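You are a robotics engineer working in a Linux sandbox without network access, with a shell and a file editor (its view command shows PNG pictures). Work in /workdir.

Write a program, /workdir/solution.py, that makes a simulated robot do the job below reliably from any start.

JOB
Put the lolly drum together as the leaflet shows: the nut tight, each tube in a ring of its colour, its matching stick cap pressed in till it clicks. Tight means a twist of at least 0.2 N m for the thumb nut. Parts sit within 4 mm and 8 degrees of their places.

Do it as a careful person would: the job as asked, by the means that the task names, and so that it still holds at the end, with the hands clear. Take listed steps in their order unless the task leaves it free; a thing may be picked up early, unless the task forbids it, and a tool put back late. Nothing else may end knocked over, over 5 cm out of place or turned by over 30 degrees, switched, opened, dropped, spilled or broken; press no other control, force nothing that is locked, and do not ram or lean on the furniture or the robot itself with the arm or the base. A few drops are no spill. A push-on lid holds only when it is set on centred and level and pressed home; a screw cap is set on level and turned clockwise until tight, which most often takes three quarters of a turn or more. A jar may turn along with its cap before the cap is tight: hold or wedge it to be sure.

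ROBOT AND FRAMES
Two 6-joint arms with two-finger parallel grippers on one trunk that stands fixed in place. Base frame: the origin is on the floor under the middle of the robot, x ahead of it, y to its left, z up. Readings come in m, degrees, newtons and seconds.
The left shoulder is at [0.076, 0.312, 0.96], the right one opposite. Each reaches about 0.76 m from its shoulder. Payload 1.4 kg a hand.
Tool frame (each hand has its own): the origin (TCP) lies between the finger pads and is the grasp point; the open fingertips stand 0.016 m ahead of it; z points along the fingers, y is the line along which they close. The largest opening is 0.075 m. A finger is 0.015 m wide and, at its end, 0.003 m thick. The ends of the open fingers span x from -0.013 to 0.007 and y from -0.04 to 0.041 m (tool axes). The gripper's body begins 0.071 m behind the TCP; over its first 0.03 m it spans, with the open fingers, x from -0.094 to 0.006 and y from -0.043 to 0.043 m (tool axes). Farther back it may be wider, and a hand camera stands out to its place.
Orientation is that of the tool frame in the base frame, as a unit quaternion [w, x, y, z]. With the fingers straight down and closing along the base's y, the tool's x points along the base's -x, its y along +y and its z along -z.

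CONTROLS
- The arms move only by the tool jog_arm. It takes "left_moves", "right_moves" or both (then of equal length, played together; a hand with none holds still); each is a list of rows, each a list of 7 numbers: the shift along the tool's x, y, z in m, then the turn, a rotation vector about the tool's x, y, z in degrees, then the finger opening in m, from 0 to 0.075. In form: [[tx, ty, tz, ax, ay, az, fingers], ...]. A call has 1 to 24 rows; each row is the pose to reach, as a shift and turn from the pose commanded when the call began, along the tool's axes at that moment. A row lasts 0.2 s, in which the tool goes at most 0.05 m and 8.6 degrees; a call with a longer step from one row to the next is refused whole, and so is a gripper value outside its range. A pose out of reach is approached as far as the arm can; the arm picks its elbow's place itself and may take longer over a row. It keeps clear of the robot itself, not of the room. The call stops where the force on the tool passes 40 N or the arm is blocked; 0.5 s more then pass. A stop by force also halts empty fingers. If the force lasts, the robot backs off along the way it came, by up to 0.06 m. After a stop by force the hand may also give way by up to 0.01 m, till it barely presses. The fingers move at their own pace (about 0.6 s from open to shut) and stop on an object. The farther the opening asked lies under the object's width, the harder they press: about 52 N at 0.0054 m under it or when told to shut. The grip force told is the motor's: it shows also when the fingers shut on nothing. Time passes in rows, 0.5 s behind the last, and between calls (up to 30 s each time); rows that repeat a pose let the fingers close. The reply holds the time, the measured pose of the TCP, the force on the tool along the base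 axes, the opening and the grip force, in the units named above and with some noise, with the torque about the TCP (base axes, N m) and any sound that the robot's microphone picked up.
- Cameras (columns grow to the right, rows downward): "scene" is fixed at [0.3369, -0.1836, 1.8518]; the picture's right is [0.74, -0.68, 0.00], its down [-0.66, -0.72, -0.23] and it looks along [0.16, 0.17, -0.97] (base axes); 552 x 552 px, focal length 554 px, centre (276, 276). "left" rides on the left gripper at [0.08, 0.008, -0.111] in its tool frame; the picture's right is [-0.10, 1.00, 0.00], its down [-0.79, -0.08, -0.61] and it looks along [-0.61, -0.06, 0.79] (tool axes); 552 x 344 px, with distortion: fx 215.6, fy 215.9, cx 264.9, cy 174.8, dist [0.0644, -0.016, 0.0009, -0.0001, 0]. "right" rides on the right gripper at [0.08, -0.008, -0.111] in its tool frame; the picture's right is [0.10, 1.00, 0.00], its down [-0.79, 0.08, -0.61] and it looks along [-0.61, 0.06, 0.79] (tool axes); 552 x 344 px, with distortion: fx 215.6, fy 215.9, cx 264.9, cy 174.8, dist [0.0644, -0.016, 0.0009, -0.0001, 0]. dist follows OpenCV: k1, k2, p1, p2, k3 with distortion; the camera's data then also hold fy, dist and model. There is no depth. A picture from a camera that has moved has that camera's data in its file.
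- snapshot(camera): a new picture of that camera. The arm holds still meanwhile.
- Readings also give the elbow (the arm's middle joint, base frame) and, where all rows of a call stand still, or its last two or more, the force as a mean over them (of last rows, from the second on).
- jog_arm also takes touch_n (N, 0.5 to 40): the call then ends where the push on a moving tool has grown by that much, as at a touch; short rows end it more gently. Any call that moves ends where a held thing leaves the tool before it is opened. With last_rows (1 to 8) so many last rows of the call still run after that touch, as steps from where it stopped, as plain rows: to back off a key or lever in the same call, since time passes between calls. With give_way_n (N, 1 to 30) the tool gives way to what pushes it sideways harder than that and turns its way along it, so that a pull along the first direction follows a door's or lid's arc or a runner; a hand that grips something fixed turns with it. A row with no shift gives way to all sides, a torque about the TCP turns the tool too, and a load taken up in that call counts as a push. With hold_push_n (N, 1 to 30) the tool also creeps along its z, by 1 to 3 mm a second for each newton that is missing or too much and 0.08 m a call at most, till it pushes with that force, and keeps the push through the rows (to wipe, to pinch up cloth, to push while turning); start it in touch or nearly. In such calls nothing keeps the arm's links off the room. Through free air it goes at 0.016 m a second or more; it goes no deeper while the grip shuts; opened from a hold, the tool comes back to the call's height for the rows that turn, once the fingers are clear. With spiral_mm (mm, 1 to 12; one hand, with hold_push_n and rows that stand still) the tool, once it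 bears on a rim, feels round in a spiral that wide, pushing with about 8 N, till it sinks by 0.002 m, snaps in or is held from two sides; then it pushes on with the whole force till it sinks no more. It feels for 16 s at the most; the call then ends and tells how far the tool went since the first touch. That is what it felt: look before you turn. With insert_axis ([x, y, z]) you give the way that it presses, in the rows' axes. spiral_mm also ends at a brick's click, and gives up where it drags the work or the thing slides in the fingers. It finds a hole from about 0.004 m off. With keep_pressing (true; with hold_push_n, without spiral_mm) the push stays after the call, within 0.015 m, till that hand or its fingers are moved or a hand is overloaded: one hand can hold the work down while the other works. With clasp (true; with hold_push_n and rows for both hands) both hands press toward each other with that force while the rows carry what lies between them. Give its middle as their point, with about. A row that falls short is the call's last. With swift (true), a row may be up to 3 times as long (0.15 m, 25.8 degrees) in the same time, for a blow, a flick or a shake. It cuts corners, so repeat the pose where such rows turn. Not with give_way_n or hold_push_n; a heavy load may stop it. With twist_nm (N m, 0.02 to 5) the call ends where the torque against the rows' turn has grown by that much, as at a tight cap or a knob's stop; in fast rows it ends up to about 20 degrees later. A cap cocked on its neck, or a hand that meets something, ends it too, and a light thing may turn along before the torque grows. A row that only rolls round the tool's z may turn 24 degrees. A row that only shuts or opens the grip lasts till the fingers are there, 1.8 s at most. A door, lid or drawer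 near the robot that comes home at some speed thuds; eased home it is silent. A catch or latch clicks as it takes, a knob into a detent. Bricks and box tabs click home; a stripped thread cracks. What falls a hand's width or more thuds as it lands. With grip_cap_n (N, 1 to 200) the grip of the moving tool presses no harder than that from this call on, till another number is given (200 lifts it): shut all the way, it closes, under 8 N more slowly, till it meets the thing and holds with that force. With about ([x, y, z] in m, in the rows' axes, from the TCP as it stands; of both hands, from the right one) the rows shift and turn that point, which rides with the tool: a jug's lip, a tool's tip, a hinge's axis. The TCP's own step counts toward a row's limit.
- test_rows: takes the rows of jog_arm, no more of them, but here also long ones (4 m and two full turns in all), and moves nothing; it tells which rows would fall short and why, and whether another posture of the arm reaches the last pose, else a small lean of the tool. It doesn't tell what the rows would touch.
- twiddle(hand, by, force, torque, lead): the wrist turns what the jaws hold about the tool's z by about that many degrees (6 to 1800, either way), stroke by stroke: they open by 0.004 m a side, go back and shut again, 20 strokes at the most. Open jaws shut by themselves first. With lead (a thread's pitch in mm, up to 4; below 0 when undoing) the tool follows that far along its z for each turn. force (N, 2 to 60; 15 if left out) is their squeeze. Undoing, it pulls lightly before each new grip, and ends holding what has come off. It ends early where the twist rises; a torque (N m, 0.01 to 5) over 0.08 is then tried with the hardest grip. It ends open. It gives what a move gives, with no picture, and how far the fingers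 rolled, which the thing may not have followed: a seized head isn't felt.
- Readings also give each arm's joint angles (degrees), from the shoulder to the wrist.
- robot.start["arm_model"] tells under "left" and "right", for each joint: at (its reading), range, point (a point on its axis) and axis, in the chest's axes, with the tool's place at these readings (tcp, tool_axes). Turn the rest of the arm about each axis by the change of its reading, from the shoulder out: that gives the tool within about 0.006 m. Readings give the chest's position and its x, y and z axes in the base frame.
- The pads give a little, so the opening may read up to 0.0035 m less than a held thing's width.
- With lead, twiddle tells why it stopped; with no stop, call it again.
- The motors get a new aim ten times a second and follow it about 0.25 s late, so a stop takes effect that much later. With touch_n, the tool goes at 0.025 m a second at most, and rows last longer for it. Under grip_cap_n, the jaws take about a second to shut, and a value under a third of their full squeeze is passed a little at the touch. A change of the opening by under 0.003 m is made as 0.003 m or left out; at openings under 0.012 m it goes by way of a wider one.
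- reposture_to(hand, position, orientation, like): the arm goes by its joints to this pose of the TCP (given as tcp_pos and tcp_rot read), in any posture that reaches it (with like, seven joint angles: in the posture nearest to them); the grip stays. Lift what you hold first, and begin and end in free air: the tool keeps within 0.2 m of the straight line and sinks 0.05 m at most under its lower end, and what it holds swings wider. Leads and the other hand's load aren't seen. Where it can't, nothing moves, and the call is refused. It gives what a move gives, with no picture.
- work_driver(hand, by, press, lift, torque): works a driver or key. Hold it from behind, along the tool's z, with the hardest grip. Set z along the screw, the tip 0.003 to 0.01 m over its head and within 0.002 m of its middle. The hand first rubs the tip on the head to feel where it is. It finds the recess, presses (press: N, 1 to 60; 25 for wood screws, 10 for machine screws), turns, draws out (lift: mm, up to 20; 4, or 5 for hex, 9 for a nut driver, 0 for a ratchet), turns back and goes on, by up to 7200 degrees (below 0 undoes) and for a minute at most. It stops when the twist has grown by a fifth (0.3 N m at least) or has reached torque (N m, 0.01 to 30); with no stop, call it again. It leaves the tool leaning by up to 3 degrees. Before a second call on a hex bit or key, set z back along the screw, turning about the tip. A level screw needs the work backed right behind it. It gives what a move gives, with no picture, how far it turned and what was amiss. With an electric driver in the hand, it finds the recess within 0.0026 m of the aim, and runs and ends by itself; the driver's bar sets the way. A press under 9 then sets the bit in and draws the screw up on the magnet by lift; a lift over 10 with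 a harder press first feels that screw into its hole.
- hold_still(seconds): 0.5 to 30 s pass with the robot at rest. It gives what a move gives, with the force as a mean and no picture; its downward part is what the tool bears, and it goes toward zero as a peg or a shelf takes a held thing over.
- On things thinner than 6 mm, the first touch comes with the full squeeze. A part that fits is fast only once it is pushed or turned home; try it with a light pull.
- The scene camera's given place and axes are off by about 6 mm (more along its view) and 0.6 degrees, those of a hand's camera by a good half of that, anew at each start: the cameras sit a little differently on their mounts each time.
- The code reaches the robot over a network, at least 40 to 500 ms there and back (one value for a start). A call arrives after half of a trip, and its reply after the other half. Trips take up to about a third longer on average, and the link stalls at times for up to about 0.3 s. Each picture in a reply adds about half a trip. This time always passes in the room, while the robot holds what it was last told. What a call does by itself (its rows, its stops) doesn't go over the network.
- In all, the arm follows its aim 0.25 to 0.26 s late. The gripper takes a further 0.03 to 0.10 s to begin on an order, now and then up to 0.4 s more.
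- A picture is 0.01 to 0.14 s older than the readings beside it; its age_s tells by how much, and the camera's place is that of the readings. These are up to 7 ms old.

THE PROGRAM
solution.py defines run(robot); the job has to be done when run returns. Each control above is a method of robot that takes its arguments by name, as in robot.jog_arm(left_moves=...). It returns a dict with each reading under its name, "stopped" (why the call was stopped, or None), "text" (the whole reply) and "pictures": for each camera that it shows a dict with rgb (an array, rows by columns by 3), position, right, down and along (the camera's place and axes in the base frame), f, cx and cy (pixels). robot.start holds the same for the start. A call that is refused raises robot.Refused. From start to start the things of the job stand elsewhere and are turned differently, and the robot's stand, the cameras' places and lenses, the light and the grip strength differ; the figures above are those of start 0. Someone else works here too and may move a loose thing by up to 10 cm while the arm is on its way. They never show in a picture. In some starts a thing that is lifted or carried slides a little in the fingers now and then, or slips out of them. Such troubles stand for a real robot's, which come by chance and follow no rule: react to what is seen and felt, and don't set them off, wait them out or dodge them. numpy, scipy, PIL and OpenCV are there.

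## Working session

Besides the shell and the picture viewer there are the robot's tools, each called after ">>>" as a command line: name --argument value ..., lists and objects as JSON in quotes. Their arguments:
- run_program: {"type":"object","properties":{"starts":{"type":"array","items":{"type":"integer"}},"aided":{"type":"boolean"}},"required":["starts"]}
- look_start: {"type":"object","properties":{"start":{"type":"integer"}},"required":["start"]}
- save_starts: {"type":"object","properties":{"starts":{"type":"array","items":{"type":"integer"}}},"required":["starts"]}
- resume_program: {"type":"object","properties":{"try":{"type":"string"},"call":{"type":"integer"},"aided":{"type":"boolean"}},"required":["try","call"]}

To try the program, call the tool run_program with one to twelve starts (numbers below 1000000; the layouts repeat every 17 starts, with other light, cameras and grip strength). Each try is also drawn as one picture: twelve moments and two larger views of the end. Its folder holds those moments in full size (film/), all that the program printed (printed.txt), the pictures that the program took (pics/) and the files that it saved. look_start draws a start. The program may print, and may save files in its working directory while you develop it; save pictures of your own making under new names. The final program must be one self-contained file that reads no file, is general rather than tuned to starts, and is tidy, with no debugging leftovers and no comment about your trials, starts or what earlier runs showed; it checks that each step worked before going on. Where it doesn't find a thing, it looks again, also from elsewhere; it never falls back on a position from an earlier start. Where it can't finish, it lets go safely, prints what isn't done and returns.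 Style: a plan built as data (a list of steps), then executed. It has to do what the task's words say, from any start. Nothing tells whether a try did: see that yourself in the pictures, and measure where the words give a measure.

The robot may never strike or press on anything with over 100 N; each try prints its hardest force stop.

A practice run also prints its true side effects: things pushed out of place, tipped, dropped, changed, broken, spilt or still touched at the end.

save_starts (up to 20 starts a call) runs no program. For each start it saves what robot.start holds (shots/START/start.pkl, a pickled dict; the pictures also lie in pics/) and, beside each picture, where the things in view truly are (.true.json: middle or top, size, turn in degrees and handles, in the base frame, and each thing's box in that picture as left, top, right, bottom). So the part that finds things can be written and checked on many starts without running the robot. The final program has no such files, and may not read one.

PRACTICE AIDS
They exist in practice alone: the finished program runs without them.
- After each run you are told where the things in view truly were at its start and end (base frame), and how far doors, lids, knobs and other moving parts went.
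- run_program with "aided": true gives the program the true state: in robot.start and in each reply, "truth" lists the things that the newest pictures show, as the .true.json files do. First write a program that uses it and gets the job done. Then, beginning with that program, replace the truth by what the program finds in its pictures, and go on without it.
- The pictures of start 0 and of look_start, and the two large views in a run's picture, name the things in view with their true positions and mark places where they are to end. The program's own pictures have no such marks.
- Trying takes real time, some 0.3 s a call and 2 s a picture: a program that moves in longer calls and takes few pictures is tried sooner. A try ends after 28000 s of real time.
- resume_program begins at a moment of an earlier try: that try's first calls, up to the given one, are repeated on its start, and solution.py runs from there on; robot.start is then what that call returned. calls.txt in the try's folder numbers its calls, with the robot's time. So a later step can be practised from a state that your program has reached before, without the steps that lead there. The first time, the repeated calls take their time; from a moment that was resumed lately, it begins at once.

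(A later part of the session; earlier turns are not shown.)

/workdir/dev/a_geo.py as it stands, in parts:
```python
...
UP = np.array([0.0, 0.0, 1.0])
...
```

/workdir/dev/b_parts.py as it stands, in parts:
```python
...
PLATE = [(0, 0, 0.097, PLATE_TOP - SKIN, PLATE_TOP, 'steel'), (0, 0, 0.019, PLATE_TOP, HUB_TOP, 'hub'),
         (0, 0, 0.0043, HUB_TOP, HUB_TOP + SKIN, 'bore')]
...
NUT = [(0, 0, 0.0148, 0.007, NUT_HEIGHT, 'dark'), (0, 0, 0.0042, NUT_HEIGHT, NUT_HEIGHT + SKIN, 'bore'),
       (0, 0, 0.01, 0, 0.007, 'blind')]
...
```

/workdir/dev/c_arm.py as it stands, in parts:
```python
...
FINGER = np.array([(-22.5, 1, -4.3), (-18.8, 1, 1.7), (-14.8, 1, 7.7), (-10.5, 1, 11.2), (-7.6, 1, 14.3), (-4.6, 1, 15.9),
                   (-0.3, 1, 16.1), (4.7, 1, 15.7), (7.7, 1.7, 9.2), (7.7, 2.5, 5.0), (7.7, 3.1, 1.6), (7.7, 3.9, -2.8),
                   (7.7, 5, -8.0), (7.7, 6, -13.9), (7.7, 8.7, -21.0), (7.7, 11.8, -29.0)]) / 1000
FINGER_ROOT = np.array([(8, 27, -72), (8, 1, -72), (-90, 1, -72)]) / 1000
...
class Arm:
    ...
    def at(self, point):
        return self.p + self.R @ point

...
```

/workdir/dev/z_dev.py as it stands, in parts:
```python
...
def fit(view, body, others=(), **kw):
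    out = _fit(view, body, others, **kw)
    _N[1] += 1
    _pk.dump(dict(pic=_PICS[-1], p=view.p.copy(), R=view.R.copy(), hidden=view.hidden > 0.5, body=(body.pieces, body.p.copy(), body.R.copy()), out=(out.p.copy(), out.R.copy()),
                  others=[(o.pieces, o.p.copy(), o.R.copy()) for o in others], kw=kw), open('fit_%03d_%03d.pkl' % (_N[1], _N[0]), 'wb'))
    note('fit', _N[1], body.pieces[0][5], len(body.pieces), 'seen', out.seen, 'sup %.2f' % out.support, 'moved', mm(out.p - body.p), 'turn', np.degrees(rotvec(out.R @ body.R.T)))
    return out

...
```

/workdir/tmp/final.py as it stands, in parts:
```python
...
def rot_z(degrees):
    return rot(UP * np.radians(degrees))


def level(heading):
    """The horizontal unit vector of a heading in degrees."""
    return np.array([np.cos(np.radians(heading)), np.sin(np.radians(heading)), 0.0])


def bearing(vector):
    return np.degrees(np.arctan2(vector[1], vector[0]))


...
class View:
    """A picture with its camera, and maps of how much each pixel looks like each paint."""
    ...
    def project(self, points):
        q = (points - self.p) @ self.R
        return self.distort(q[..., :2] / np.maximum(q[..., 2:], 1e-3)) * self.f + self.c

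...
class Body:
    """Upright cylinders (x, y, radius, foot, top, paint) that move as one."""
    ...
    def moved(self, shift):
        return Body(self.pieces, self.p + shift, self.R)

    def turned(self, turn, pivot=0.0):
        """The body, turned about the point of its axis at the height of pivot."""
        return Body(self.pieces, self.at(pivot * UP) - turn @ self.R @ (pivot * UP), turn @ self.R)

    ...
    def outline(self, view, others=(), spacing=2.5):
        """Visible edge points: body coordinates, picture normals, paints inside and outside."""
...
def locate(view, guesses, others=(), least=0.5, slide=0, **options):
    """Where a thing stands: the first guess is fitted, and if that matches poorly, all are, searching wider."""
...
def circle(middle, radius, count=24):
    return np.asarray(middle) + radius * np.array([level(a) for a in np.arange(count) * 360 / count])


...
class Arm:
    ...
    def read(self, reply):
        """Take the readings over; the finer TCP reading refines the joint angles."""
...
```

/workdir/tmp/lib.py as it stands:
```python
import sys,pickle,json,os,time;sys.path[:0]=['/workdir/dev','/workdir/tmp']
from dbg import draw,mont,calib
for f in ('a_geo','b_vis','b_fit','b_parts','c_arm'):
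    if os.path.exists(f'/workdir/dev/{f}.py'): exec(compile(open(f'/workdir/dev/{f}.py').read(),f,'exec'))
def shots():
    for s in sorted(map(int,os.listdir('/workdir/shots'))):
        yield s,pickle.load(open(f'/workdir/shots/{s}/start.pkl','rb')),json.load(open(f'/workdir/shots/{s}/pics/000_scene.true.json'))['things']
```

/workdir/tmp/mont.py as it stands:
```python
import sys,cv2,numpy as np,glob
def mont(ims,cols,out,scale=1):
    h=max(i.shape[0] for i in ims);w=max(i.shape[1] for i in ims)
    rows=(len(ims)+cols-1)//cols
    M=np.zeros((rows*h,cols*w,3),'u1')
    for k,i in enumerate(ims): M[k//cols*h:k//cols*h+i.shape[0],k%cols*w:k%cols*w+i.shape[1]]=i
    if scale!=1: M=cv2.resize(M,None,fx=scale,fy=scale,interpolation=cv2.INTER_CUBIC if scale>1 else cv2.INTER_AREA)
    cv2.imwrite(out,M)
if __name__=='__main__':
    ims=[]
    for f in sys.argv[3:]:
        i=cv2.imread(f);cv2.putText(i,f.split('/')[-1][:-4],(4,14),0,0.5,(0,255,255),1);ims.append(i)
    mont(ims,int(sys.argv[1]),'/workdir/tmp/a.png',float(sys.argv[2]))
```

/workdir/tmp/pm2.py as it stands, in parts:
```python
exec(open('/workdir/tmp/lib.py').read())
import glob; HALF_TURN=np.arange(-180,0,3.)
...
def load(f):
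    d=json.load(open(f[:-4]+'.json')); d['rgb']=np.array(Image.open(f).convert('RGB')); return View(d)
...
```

>>> run_program --starts '[219,202,123,213,218,222]' --aided true

```text
start 219: the program ran to its end; ended at 124 s after 78 calls; force stops 0; side effects: lolly nut is still touched; picture: runs/039_start219/film.png
truly, at the start (base frame, m): lolly drum middle [0.591, 0.039, 0.787], turned -91.0 degrees; drum plate middle [0.673, 0.268, 0.734], turned -97.0 degrees; red lolly tube middle [0.576, -0.195, 0.774], turned -120.0 degrees; green lolly tube middle [0.521, -0.163, 0.774], turned -120.0 degrees; orange lolly tube middle [0.544, -0.251, 0.774], turned -120.0 degrees; red lolly tube middle [0.457, -0.274, 0.774], turned -120.0 degrees; green lolly tube middle [0.512, -0.306, 0.774], turned -120.0 degrees; orange lolly tube middle [0.489, -0.219, 0.774], turned -120.0 degrees; thumb nut middle [0.458, 0.038, 0.728], turned -89.0 degrees; red stick cap middle [0.453, 0.255, 0.771], turned -87.0 degrees; green stick cap middle [0.509, 0.258, 0.771], turned -87.0 degrees; orange stick cap middle [0.447, 0.363, 0.771], turned -87.0 degrees; red stick cap middle [0.506, 0.312, 0.771], turned -87.0 degrees; green stick cap middle [0.45, 0.309, 0.771], turned -87.0 degrees; orange stick cap middle [0.503, 0.366, 0.771], turned -87.0 degrees; stick holder middle [0.478, 0.311, 0.747], turned -87.0 degrees
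truly, at the end (base frame, m): lolly drum middle [0.48, -0.007, 0.787], turned -93.0 degrees; drum plate middle [0.479, -0.007, 0.826], turned -92.0 degrees; red lolly tube middle [0.576, -0.195, 0.774], turned -120.0 degrees; green lolly tube middle [0.521, -0.163, 0.774], turned -120.0 degrees; orange lolly tube middle [0.544, -0.251, 0.774], turned -120.0 degrees; red lolly tube middle [0.457, -0.274, 0.774], turned -120.0 degrees; green lolly tube middle [0.512, -0.306, 0.774], turned -120.0 degrees; orange lolly tube middle [0.489, -0.219, 0.774], turned -120.0 degrees; thumb nut middle [0.48, -0.009, 0.868], turned -129.0 degrees; red stick cap middle [0.453, 0.255, 0.771], turned -87.0 degrees; green stick cap middle [0.509, 0.258, 0.771], turned -87.0 degrees; orange stick cap middle [0.447, 0.363, 0.771], turned -87.0 degrees; red stick cap middle [0.506, 0.312, 0.771], turned -87.0 degrees; green stick cap middle [0.45, 0.309, 0.771], turned -87.0 degrees; orange stick cap middle [0.503, 0.366, 0.771], turned -87.0 degrees; tube holder middle [0.517, -0.235, 0.74], turned -120.0 degrees
The lolly drum is put together.

start 202: the program ran to its end; ended at 163 s after 82 calls; force stops 0; side effects: lolly nut is still touched; picture: runs/039_start202/film.png
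truly, at the start (base frame, m): lolly drum middle [0.591, 0.04, 0.787], turned -91.0 degrees; drum plate middle [0.673, 0.268, 0.734], turned -97.0 degrees; red lolly tube middle [0.576, -0.195, 0.774], turned -120.0 degrees; green lolly tube middle [0.521, -0.163, 0.774], turned -120.0 degrees; orange lolly tube middle [0.544, -0.25, 0.774], turned -120.0 degrees; red lolly tube middle [0.457, -0.274, 0.774], turned -120.0 degrees; green lolly tube middle [0.513, -0.306, 0.774], turned -120.0 degrees; orange lolly tube middle [0.489, -0.218, 0.774], turned -120.0 degrees; thumb nut middle [0.458, 0.039, 0.728], turned -89.0 degrees; red stick cap middle [0.453, 0.255, 0.771], turned -87.0 degrees; green stick cap middle [0.509, 0.259, 0.771], turned -87.0 degrees; orange stick cap middle [0.447, 0.363, 0.771], turned -87.0 degrees; red stick cap middle [0.506, 0.313, 0.771], turned -87.0 degrees; green stick cap middle [0.45, 0.309, 0.771], turned -87.0 degrees; orange stick cap middle [0.503, 0.366, 0.771], turned -87.0 degrees; stick holder middle [0.478, 0.311, 0.747], turned -87.0 degrees
truly, at the end (base frame, m): lolly drum middle [0.478, -0.008, 0.787], turned -92.0 degrees; drum plate middle [0.478, -0.009, 0.826], turned -92.0 degrees; red lolly tube middle [0.576, -0.195, 0.774], turned -120.0 degrees; green lolly tube middle [0.521, -0.163, 0.774], turned -120.0 degrees; orange lolly tube middle [0.544, -0.25, 0.774], turned -120.0 degrees; red lolly tube middle [0.457, -0.274, 0.774], turned -120.0 degrees; green lolly tube middle [0.513, -0.306, 0.774], turned -120.0 degrees; orange lolly tube middle [0.489, -0.218, 0.774], turned -120.0 degrees; thumb nut middle [0.476, -0.01, 0.866], turned -122.0 degrees; orange stick cap middle [0.447, 0.363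, 0.771], turned -87.0 degrees; red stick cap middle [0.506, 0.313, 0.771], turned -87.0 degrees; orange stick cap middle [0.503, 0.366, 0.771], turned -87.0 degrees; tube holder middle [0.517, -0.234, 0.74], turned -120.0 degrees; stick holder middle [0.478, 0.311, 0.747], turned -87.0 degrees; leaflet middle [0.922, 0.001, 0.853], turned -83.0 degrees
The lolly drum is put together.

start 123: the program ran to its end; ended at 154 s after 108 calls; force stops 0; side effects: lolly nut is still touched; picture: runs/039_start123/film.png
truly, at the start (base frame, m): lolly drum middle [0.596, 0.031, 0.787], turned -92.0 degrees; drum plate middle [0.666, 0.283, 0.734], turned -92.0 degrees; red lolly tube middle [0.522, -0.158, 0.774], turned -96.0 degrees; green lolly tube middle [0.458, -0.151, 0.774], turned -96.0 degrees; orange lolly tube middle [0.515, -0.221, 0.774], turned -96.0 degrees; red lolly tube middle [0.444, -0.278, 0.774], turned -96.0 degrees; green lolly tube middle [0.508, -0.285, 0.774], turned -96.0 degrees; orange lolly tube middle [0.451, -0.215, 0.774], turned -96.0 degrees; thumb nut middle [0.425, 0.033, 0.728], turned -69.0 degrees; red stick cap middle [0.451, 0.213, 0.771], turned -88.0 degrees; green stick cap middle [0.507, 0.215, 0.771], turned -88.0 degrees; orange stick cap middle [0.448, 0.321, 0.771], turned -88.0 degrees; red stick cap middle [0.506, 0.269, 0.771], turned -88.0 degrees; green stick cap middle [0.45, 0.267, 0.771], turned -88.0 degrees; orange stick cap middle [0.504, 0.323, 0.771], turned -88.0 degrees; stick holder middle [0.478, 0.268, 0.747], turned -88.0 degrees
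truly, at the end (base frame, m): lolly drum middle [0.482, -0.005, 0.787], turned -92.0 degrees; drum plate middle [0.482, -0.005, 0.826], turned -92.0 degrees; red lolly tube middle [0.522, -0.158, 0.774], turned -96.0 degrees; green lolly tube middle [0.458, -0.151, 0.774], turned -96.0 degrees; orange lolly tube middle [0.515, -0.221, 0.774], turned -96.0 degrees; red lolly tube middle [0.444, -0.278, 0.774], turned -96.0 degrees; green lolly tube middle [0.508, -0.285, 0.774], turned -96.0 degrees; orange lolly tube middle [0.451, -0.215, 0.774], turned -96.0 degrees; thumb nut middle [0.481, -0.006, 0.869], turned -47.0 degrees; red stick cap middle [0.451, 0.213, 0.771], turned -88.0 degrees; green stick cap middle [0.507, 0.215, 0.771], turned -88.0 degrees; orange stick cap middle [0.448, 0.321, 0.771], turned -88.0 degrees; red stick cap middle [0.506, 0.269, 0.771], turned -88.0 degrees; green stick cap middle [0.45, 0.267, 0.771], turned -88.0 degrees; orange stick cap middle [0.504, 0.323, 0.771], turned -88.0 degrees; tube holder middle [0.483, -0.218, 0.74], turned -96.0 degrees
The lolly drum is put together.

start 213: the program ran to its end; ended at 146 s after 103 calls; force stops 0; side effects: lolly nut is still touched; picture: runs/039_start213/film.png
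truly, at the start (base frame, m): lolly drum middle [0.592, 0.045, 0.787], turned -86.0 degrees; drum plate middle [0.653, 0.272, 0.734], turned -91.0 degrees; red lolly tube middle [0.58, -0.181, 0.774], turned -106.0 degrees; green lolly tube middle [0.519, -0.164, 0.774], turned -106.0 degrees; orange lolly tube middle [0.563, -0.243, 0.774], turned -106.0 degrees; red lolly tube middle [0.484, -0.287, 0.774], turned -106.0 degrees; green lolly tube middle [0.546, -0.304, 0.774], turned -106.0 degrees; orange lolly tube middle [0.501, -0.225, 0.774], turned -106.0 degrees; thumb nut middle [0.45, 0.122, 0.728], turned -110.0 degrees; red stick cap middle [0.432, 0.222, 0.771], turned -95.0 degrees; green stick cap middle [0.487, 0.218, 0.771], turned -95.0 degrees; orange stick cap middle [0.44, 0.33, 0.771], turned -95.0 degrees; red stick cap middle [0.492, 0.272, 0.771], turned -95.0 degrees; green stick cap middle [0.436, 0.276, 0.771], turned -95.0 degrees; orange stick cap middle [0.496, 0.326, 0.771], turned -95.0 degrees; stick holder middle [0.464, 0.274, 0.747], turned -95.0 degrees
truly, at the end (base frame, m): lolly drum middle [0.476, -0.005, 0.787], turned -91.0 degrees; drum plate middle [0.476, -0.005, 0.826], turned -89.0 degrees; red lolly tube middle [0.58, -0.181, 0.774], turned -106.0 degrees; green lolly tube middle [0.519, -0.164, 0.774], turned -106.0 degrees; orange lolly tube middle [0.563, -0.243, 0.774], turned -106.0 degrees; red lolly tube middle [0.484, -0.287, 0.774], turned -106.0 degrees; green lolly tube middle [0.546, -0.304, 0.774], turned -106.0 degrees; orange lolly tube middle [0.501, -0.225, 0.774], turned -106.0 degrees; thumb nut middle [0.477, -0.007, 0.867], turned -121.0 degrees; red stick cap middle [0.432, 0.222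, 0.771], turned -95.0 degrees; green stick cap middle [0.487, 0.218, 0.771], turned -95.0 degrees; orange stick cap middle [0.44, 0.33, 0.771], turned -95.0 degrees; red stick cap middle [0.492, 0.272, 0.771], turned -95.0 degrees; green stick cap middle [0.436, 0.276, 0.771], turned -95.0 degrees; orange stick cap middle [0.496, 0.326, 0.771], turned -95.0 degrees; tube holder middle [0.532, -0.234, 0.74], turned -106.0 degrees
The lolly drum is put together.

start 218: the program ran to its end; ended at 133 s after 81 calls; force stops 0; side effects: lolly nut is still touched; picture: runs/039_start218/film.png
truly, at the start (base frame, m): lolly drum middle [0.602, 0.047, 0.787], turned -79.0 degrees; drum plate middle [0.656, 0.281, 0.734], turned -92.0 degrees; red lolly tube middle [0.535, -0.121, 0.774], turned -94.0 degrees; green lolly tube middle [0.471, -0.117, 0.774], turned -94.0 degrees; orange lolly tube middle [0.531, -0.185, 0.774], turned -94.0 degrees; red lolly tube middle [0.463, -0.245, 0.774], turned -94.0 degrees; green lolly tube middle [0.527, -0.249, 0.774], turned -94.0 degrees; orange lolly tube middle [0.467, -0.181, 0.774], turned -94.0 degrees; thumb nut middle [0.429, -0.029, 0.728], turned -85.0 degrees; red stick cap middle [0.44, 0.248, 0.771], turned -99.0 degrees; green stick cap middle [0.496, 0.239, 0.771], turned -99.0 degrees; orange stick cap middle [0.457, 0.354, 0.771], turned -99.0 degrees; red stick cap middle [0.504, 0.292, 0.771], turned -99.0 degrees; green stick cap middle [0.449, 0.301, 0.771], turned -99.0 degrees; orange stick cap middle [0.512, 0.346, 0.771], turned -99.0 degrees; stick holder middle [0.476, 0.297, 0.747], turned -99.0 degrees
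truly, at the end (base frame, m): lolly drum middle [0.481, 0.042, 0.787], turned -76.0 degrees; drum plate middle [0.482, 0.042, 0.826], turned -75.0 degrees; red lolly tube middle [0.535, -0.121, 0.774], turned -94.0 degrees; green lolly tube middle [0.471, -0.117, 0.774], turned -94.0 degrees; orange lolly tube middle [0.531, -0.185, 0.774], turned -94.0 degrees; red lolly tube middle [0.463, -0.245, 0.774], turned -94.0 degrees; green lolly tube middle [0.527, -0.249, 0.774], turned -94.0 degrees; orange lolly tube middle [0.467, -0.181, 0.774], turned -94.0 degrees; thumb nut middle [0.481, 0.042, 0.869], turned -66.0 degrees; red stick cap middle [0.44, 0.248, 0.771], turned -99.0 degrees; green stick cap middle [0.496, 0.239, 0.771], turned -99.0 degrees; orange stick cap middle [0.457, 0.354, 0.771], turned -99.0 degrees; red stick cap middle [0.504, 0.292, 0.771], turned -99.0 degrees; green stick cap middle [0.449, 0.301, 0.771], turned -99.0 degrees; orange stick cap middle [0.512, 0.346, 0.771], turned -99.0 degrees; tube holder middle [0.499, -0.183, 0.74], turned -94.0 degrees
The lolly drum is put together.

start 222: the program ran to its end; ended at 123 s after 73 calls; force stops 0; side effects: lolly nut is still touched; picture: runs/039_start222/film.png
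truly, at the start (base frame, m): lolly drum middle [0.618, 0.05, 0.787], turned -102.0 degrees; drum plate middle [0.675, 0.307, 0.734], turned -85.0 degrees; red lolly tube middle [0.542, -0.152, 0.774], turned -110.0 degrees; green lolly tube middle [0.482, -0.13, 0.774], turned -110.0 degrees; orange lolly tube middle [0.52, -0.212, 0.774], turned -110.0 degrees; red lolly tube middle [0.438, -0.25, 0.774], turned -110.0 degrees; green lolly tube middle [0.498, -0.272, 0.774], turned -110.0 degrees; orange lolly tube middle [0.46, -0.19, 0.774], turned -110.0 degrees; thumb nut middle [0.465, -0.016, 0.728], turned -66.0 degrees; red stick cap middle [0.458, 0.214, 0.771], turned -76.0 degrees; green stick cap middle [0.513, 0.227, 0.771], turned -76.0 degrees; orange stick cap middle [0.432, 0.319, 0.771], turned -76.0 degrees; red stick cap middle [0.499, 0.28, 0.771], turned -76.0 degrees; green stick cap middle [0.445, 0.266, 0.771], turned -76.0 degrees; orange stick cap middle [0.486, 0.332, 0.771], turned -76.0 degrees; stick holder middle [0.472, 0.273, 0.747], turned -76.0 degrees
truly, at the end (base frame, m): lolly drum middle [0.473, 0.009, 0.787], turned -109.0 degrees; drum plate middle [0.473, 0.009, 0.826], turned -109.0 degrees; red lolly tube middle [0.542, -0.152, 0.774], turned -110.0 degrees; green lolly tube middle [0.482, -0.13, 0.774], turned -110.0 degrees; orange lolly tube middle [0.52, -0.212, 0.774], turned -110.0 degrees; red lolly tube middle [0.438, -0.25, 0.774], turned -110.0 degrees; green lolly tube middle [0.498, -0.272, 0.774], turned -110.0 degrees; orange lolly tube middle [0.46, -0.19, 0.774], turned -110.0 degrees; thumb nut middle [0.473, 0.009, 0.87], turned -60.0 degrees; green stick cap middle [0.513, 0.227, 0.771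], turned -76.0 degrees; orange stick cap middle [0.432, 0.319, 0.771], turned -76.0 degrees; red stick cap middle [0.499, 0.28, 0.771], turned -76.0 degrees; orange stick cap middle [0.486, 0.332, 0.771], turned -76.0 degrees; tube holder middle [0.49, -0.201, 0.74], turned -110.0 degrees; stick holder middle [0.472, 0.273, 0.747], turned -76.0 degrees
The lolly drum is put together.
```

```bash
cd /workdir && grep -hE "believed|pose|TROUBLE" runs/039_*/log.txt | cut -c1-150 | grep -v True; cat > tmp/sv2.py <<'E'
exec(open('/workdir/tmp/lib.py').read())
import glob
ims=[]
for f in sorted(glob.glob('/workdir/runs/039_*/side.pkl')):
    d=pickle.load(open(f,'rb'))
    for v in d['views']:
        V=View(v['pic']); V.p,V.R=v['p'],v['R']
        b=locate(V,[Body(PLATE,*d['plate'])],least=.1,slide=60,reaches=(8,6,4,2.5,2))
        x,y=V.project(b.at((0,0,.05))[None])[0].astype(int); h=32
        i=np.asarray(v['pic']['rgb'])[max(y-h,0):y+h,x-h:x+h][::-1,::-1,::-1]
        i=cv2.resize(i,(250,250),interpolation=cv2.INTER_CUBIC); cv2.putText(i,f[-12:-9]+' %d %.2f'%(v['pose'][0],b.support),(4,14),0,.5,(0,255,255),1); ims.append(i)
import mont as M; M.mont(ims,5,'/workdir/tmp/a.png')
E
python3 tmp/sv2.py
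```

```text
[107 148s] believed [ 0.7 -1.1 47.2] T [-1.  0. 44.] tilt 1 22
[81 156s] believed [-0.1 -1.5 48. ] T [-1. -1. 41.] tilt 0 44
[102 140s] believed [ 0.3 -1.  46.5] T [ 1. -2. 41.] tilt 2 24
[80 126s] believed [ 1.4 -1.6 46.7] T [-1.  0. 43.] tilt 1 18
[77 118s] believed [ 0.8 -1.3 47.3] T [ 1. -2. 42.] tilt 0 44
[72 117s] believed [ 0.5 -0.5 48.2] T [ 0.  0. 43.] tilt 1 22
```

View /workdir/tmp/a.png

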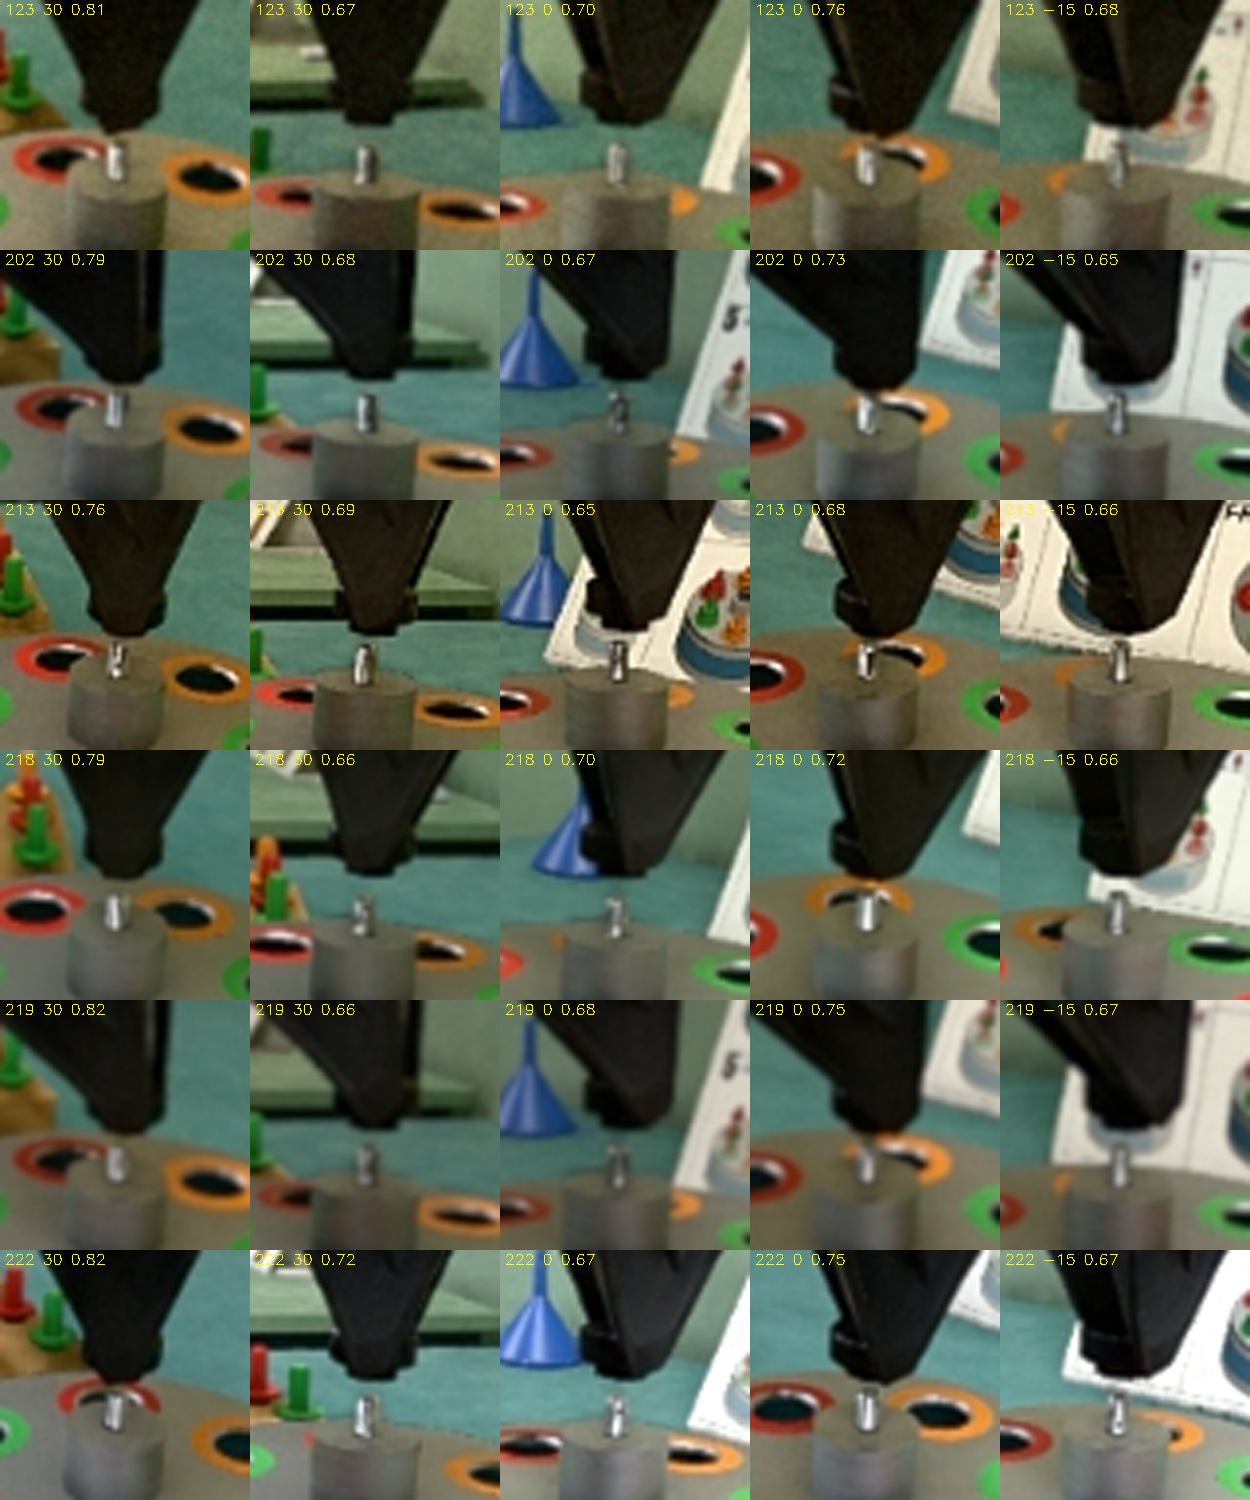

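```bash
cd /workdir && cat > tmp/sv3.py <<'E'
exec(open('/workdir/tmp/lib.py').read())
import glob
np.set_printoptions(precision=1,suppress=True,linewidth=200)
ims=[]
def rims(tool,points):
    p,R,o=tool
    return [p+((points+(0,o/2,0))*(1,s,1))@R.T for s in (-1,1)]
for f in sorted(glob.glob('/workdir/runs/039_*/side.pkl')):
    d=pickle.load(open(f,'rb')); mine=Body(PLATE,*d['plate']); held=Body(NUT,*d['held'])
    ray=held.at(.01*UP)-d['left']['p']; ray/=np.linalg.norm(ray); fw=level(bearing(ray))
    for col in (0,3):
        v=d['views'][col]
        T={t['name']:np.array(t['centre']) for t in v['truth']}
        V=View(v['pic']); V.p,V.R=v['p'],v['R']; V.hidden=v['hidden'].astype('f4')
        th=locate(V,[mine.turned(rot_z(t)) for t in (0,-16,16)],[held],least=.5,slide=60,reaches=(8,6,4,2.5,2))
        V.p,V.R=mine.at((V.p-th.p)@th.R),mine.R@th.R.T@V.R
        for rim in rims(d['tool'],np.vstack([FINGER,FINGER_ROOT])):
            cv2.fillPoly(V.hidden,[np.rint(V.project(rim)).astype(np.int32)],1.0)
        res=[]
        for s0 in (-.007,-.003,0,.003,.007):
            g=held.moved(s0*ray)
            F=[fit(V,g.moved(s*ray),[mine],reaches=(3,2.5,2),shift=(.0005,.004,.002),turn=(.3,.3,.01)) for s in (0,-.004,.004,-.008,.008)]
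            b=max(F,key=lambda b:b.seen); res.append('%5.1f/%4.1f(%d,%.2f)'%((b.p-mine.p)@fw*1e3,(b.p-mine.p)[2]*1e3,b.seen,b.support))
        t=(T['thumb nut']-T['drum plate'])*1e3 if 'thumb nut' in T and 'drum plate' in T else np.zeros(3)
        print(f[-12:-9],col,'slant',round(d['slant']),'true %.1f/%.0f'%(t@fw,t[2]+6),'left %.1f/%.1f'%((held.p-mine.p)@fw*1e3,(held.p-mine.p)[2]*1e3),*res)
        if col==0:
            x,y=V.project(mine.at((0,0,.055))[None])[0].astype(int); h=24; S=8
            i=cv2.resize(np.clip(V.rgb[y-h:y+h,x-h:x+h,::-1]*255,0,255).astype('u1'),None,fx=S,fy=S,interpolation=cv2.INTER_CUBIC)
            P=lambda q:tuple(np.rint((q-(x-h,y-h)+.5)*S).astype(int).tolist())
            for rim in rims(d['tool'],np.vstack([FINGER,FINGER_ROOT])): cv2.polylines(i,[np.array([P(q) for q in V.project(rim)])],True,(255,128,0),1)
            for q in V.project(b.at(b.outline(V,[mine])[0])): cv2.circle(i,P(q),2,(0,255,255),-1)
            ims.append(i[::-1,::-1].copy())
import mont as M; M.mont(ims,3,'/workdir/tmp/a.png')
E
python3 tmp/sv3.py
```

```text
123 0 slant 22 true -0.8/50 left 1.2/47.2  -0.4/48.2(13,0.93)  -0.4/48.2(13,0.93)  -0.6/48.6(14,1.00)  -0.7/48.7(13,1.00)  -0.7/48.7(13,1.00)
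123 3 slant 22 true -0.8/50 left 1.2/47.2  -0.8/50.2(11,0.85)  -0.3/48.7(11,0.85)   0.1/47.7(11,0.85)   0.6/46.2(11,0.79)   0.6/46.2(11,0.79)
202 0 slant 44 true -0.1/48 left 0.8/48.0   0.7/47.6(12,1.00)   0.7/47.6(12,1.00)   0.6/47.7(12,1.00)   1.0/47.6(12,1.00)   1.0/47.6(12,1.00)
202 3 slant 44 true -0.1/47 left 0.8/48.0   1.0/46.9(7,0.78)   1.0/46.9(7,0.78)   0.9/47.1(7,0.78)   1.2/46.4(7,0.70)   1.7/45.5(7,0.70)
213 0 slant 24 true 2.1/47 left 0.9/46.5   1.7/46.2(13,1.00)   2.1/45.2(17,1.00)   1.9/45.6(15,1.00)   1.8/45.8(15,1.00)   1.8/45.8(15,1.00)
213 3 slant 24 true 2.1/47 left 0.9/46.5   1.6/46.1(12,0.86)   1.9/44.5(13,0.93)   1.3/47.7(12,0.86)   1.8/45.4(12,0.86)   1.8/45.4(12,0.86)
218 0 slant 18 true 0.0/50 left 2.1/46.7   0.3/49.4(14,1.00)   0.3/49.4(14,1.00)   0.1/49.5(13,1.00)   0.6/48.8(14,1.00)   0.6/48.8(14,1.00)
218 3 slant 18 true -0.8/50 left 2.1/46.7  -0.1/49.6(12,0.80)   0.1/48.5(12,0.80)   0.2/47.0(14,0.93)   0.2/47.6(15,1.00)   0.2/47.6(15,1.00)
219 0 slant 44 true 2.0/48 left 1.4/47.3   1.0/47.7(11,1.00)   1.0/47.7(11,1.00)   1.4/47.3(12,1.00)   1.4/47.5(11,1.00)   1.4/47.5(11,1.00)
219 3 slant 44 true 2.0/48 left 1.4/47.3   1.8/47.0(7,0.70)   1.8/47.0(7,0.70)   1.7/47.2(7,0.70)   2.1/46.6(7,0.70)   2.1/46.6(7,0.70)
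222 0 slant 22 true 0.0/49 left 0.7/48.2   0.2/47.8(11,1.00)   0.8/46.7(12,0.80)   0.7/47.1(15,1.00)   0.5/47.2(11,1.00)   0.5/47.2(11,1.00)
222 3 slant 22 true 0.0/49 left 0.7/48.2   0.7/47.8(11,0.85)   0.7/47.8(11,0.85)   0.6/48.1(11,0.85)   0.8/46.8(12,0.92)   0.8/46.8(12,0.92)
```

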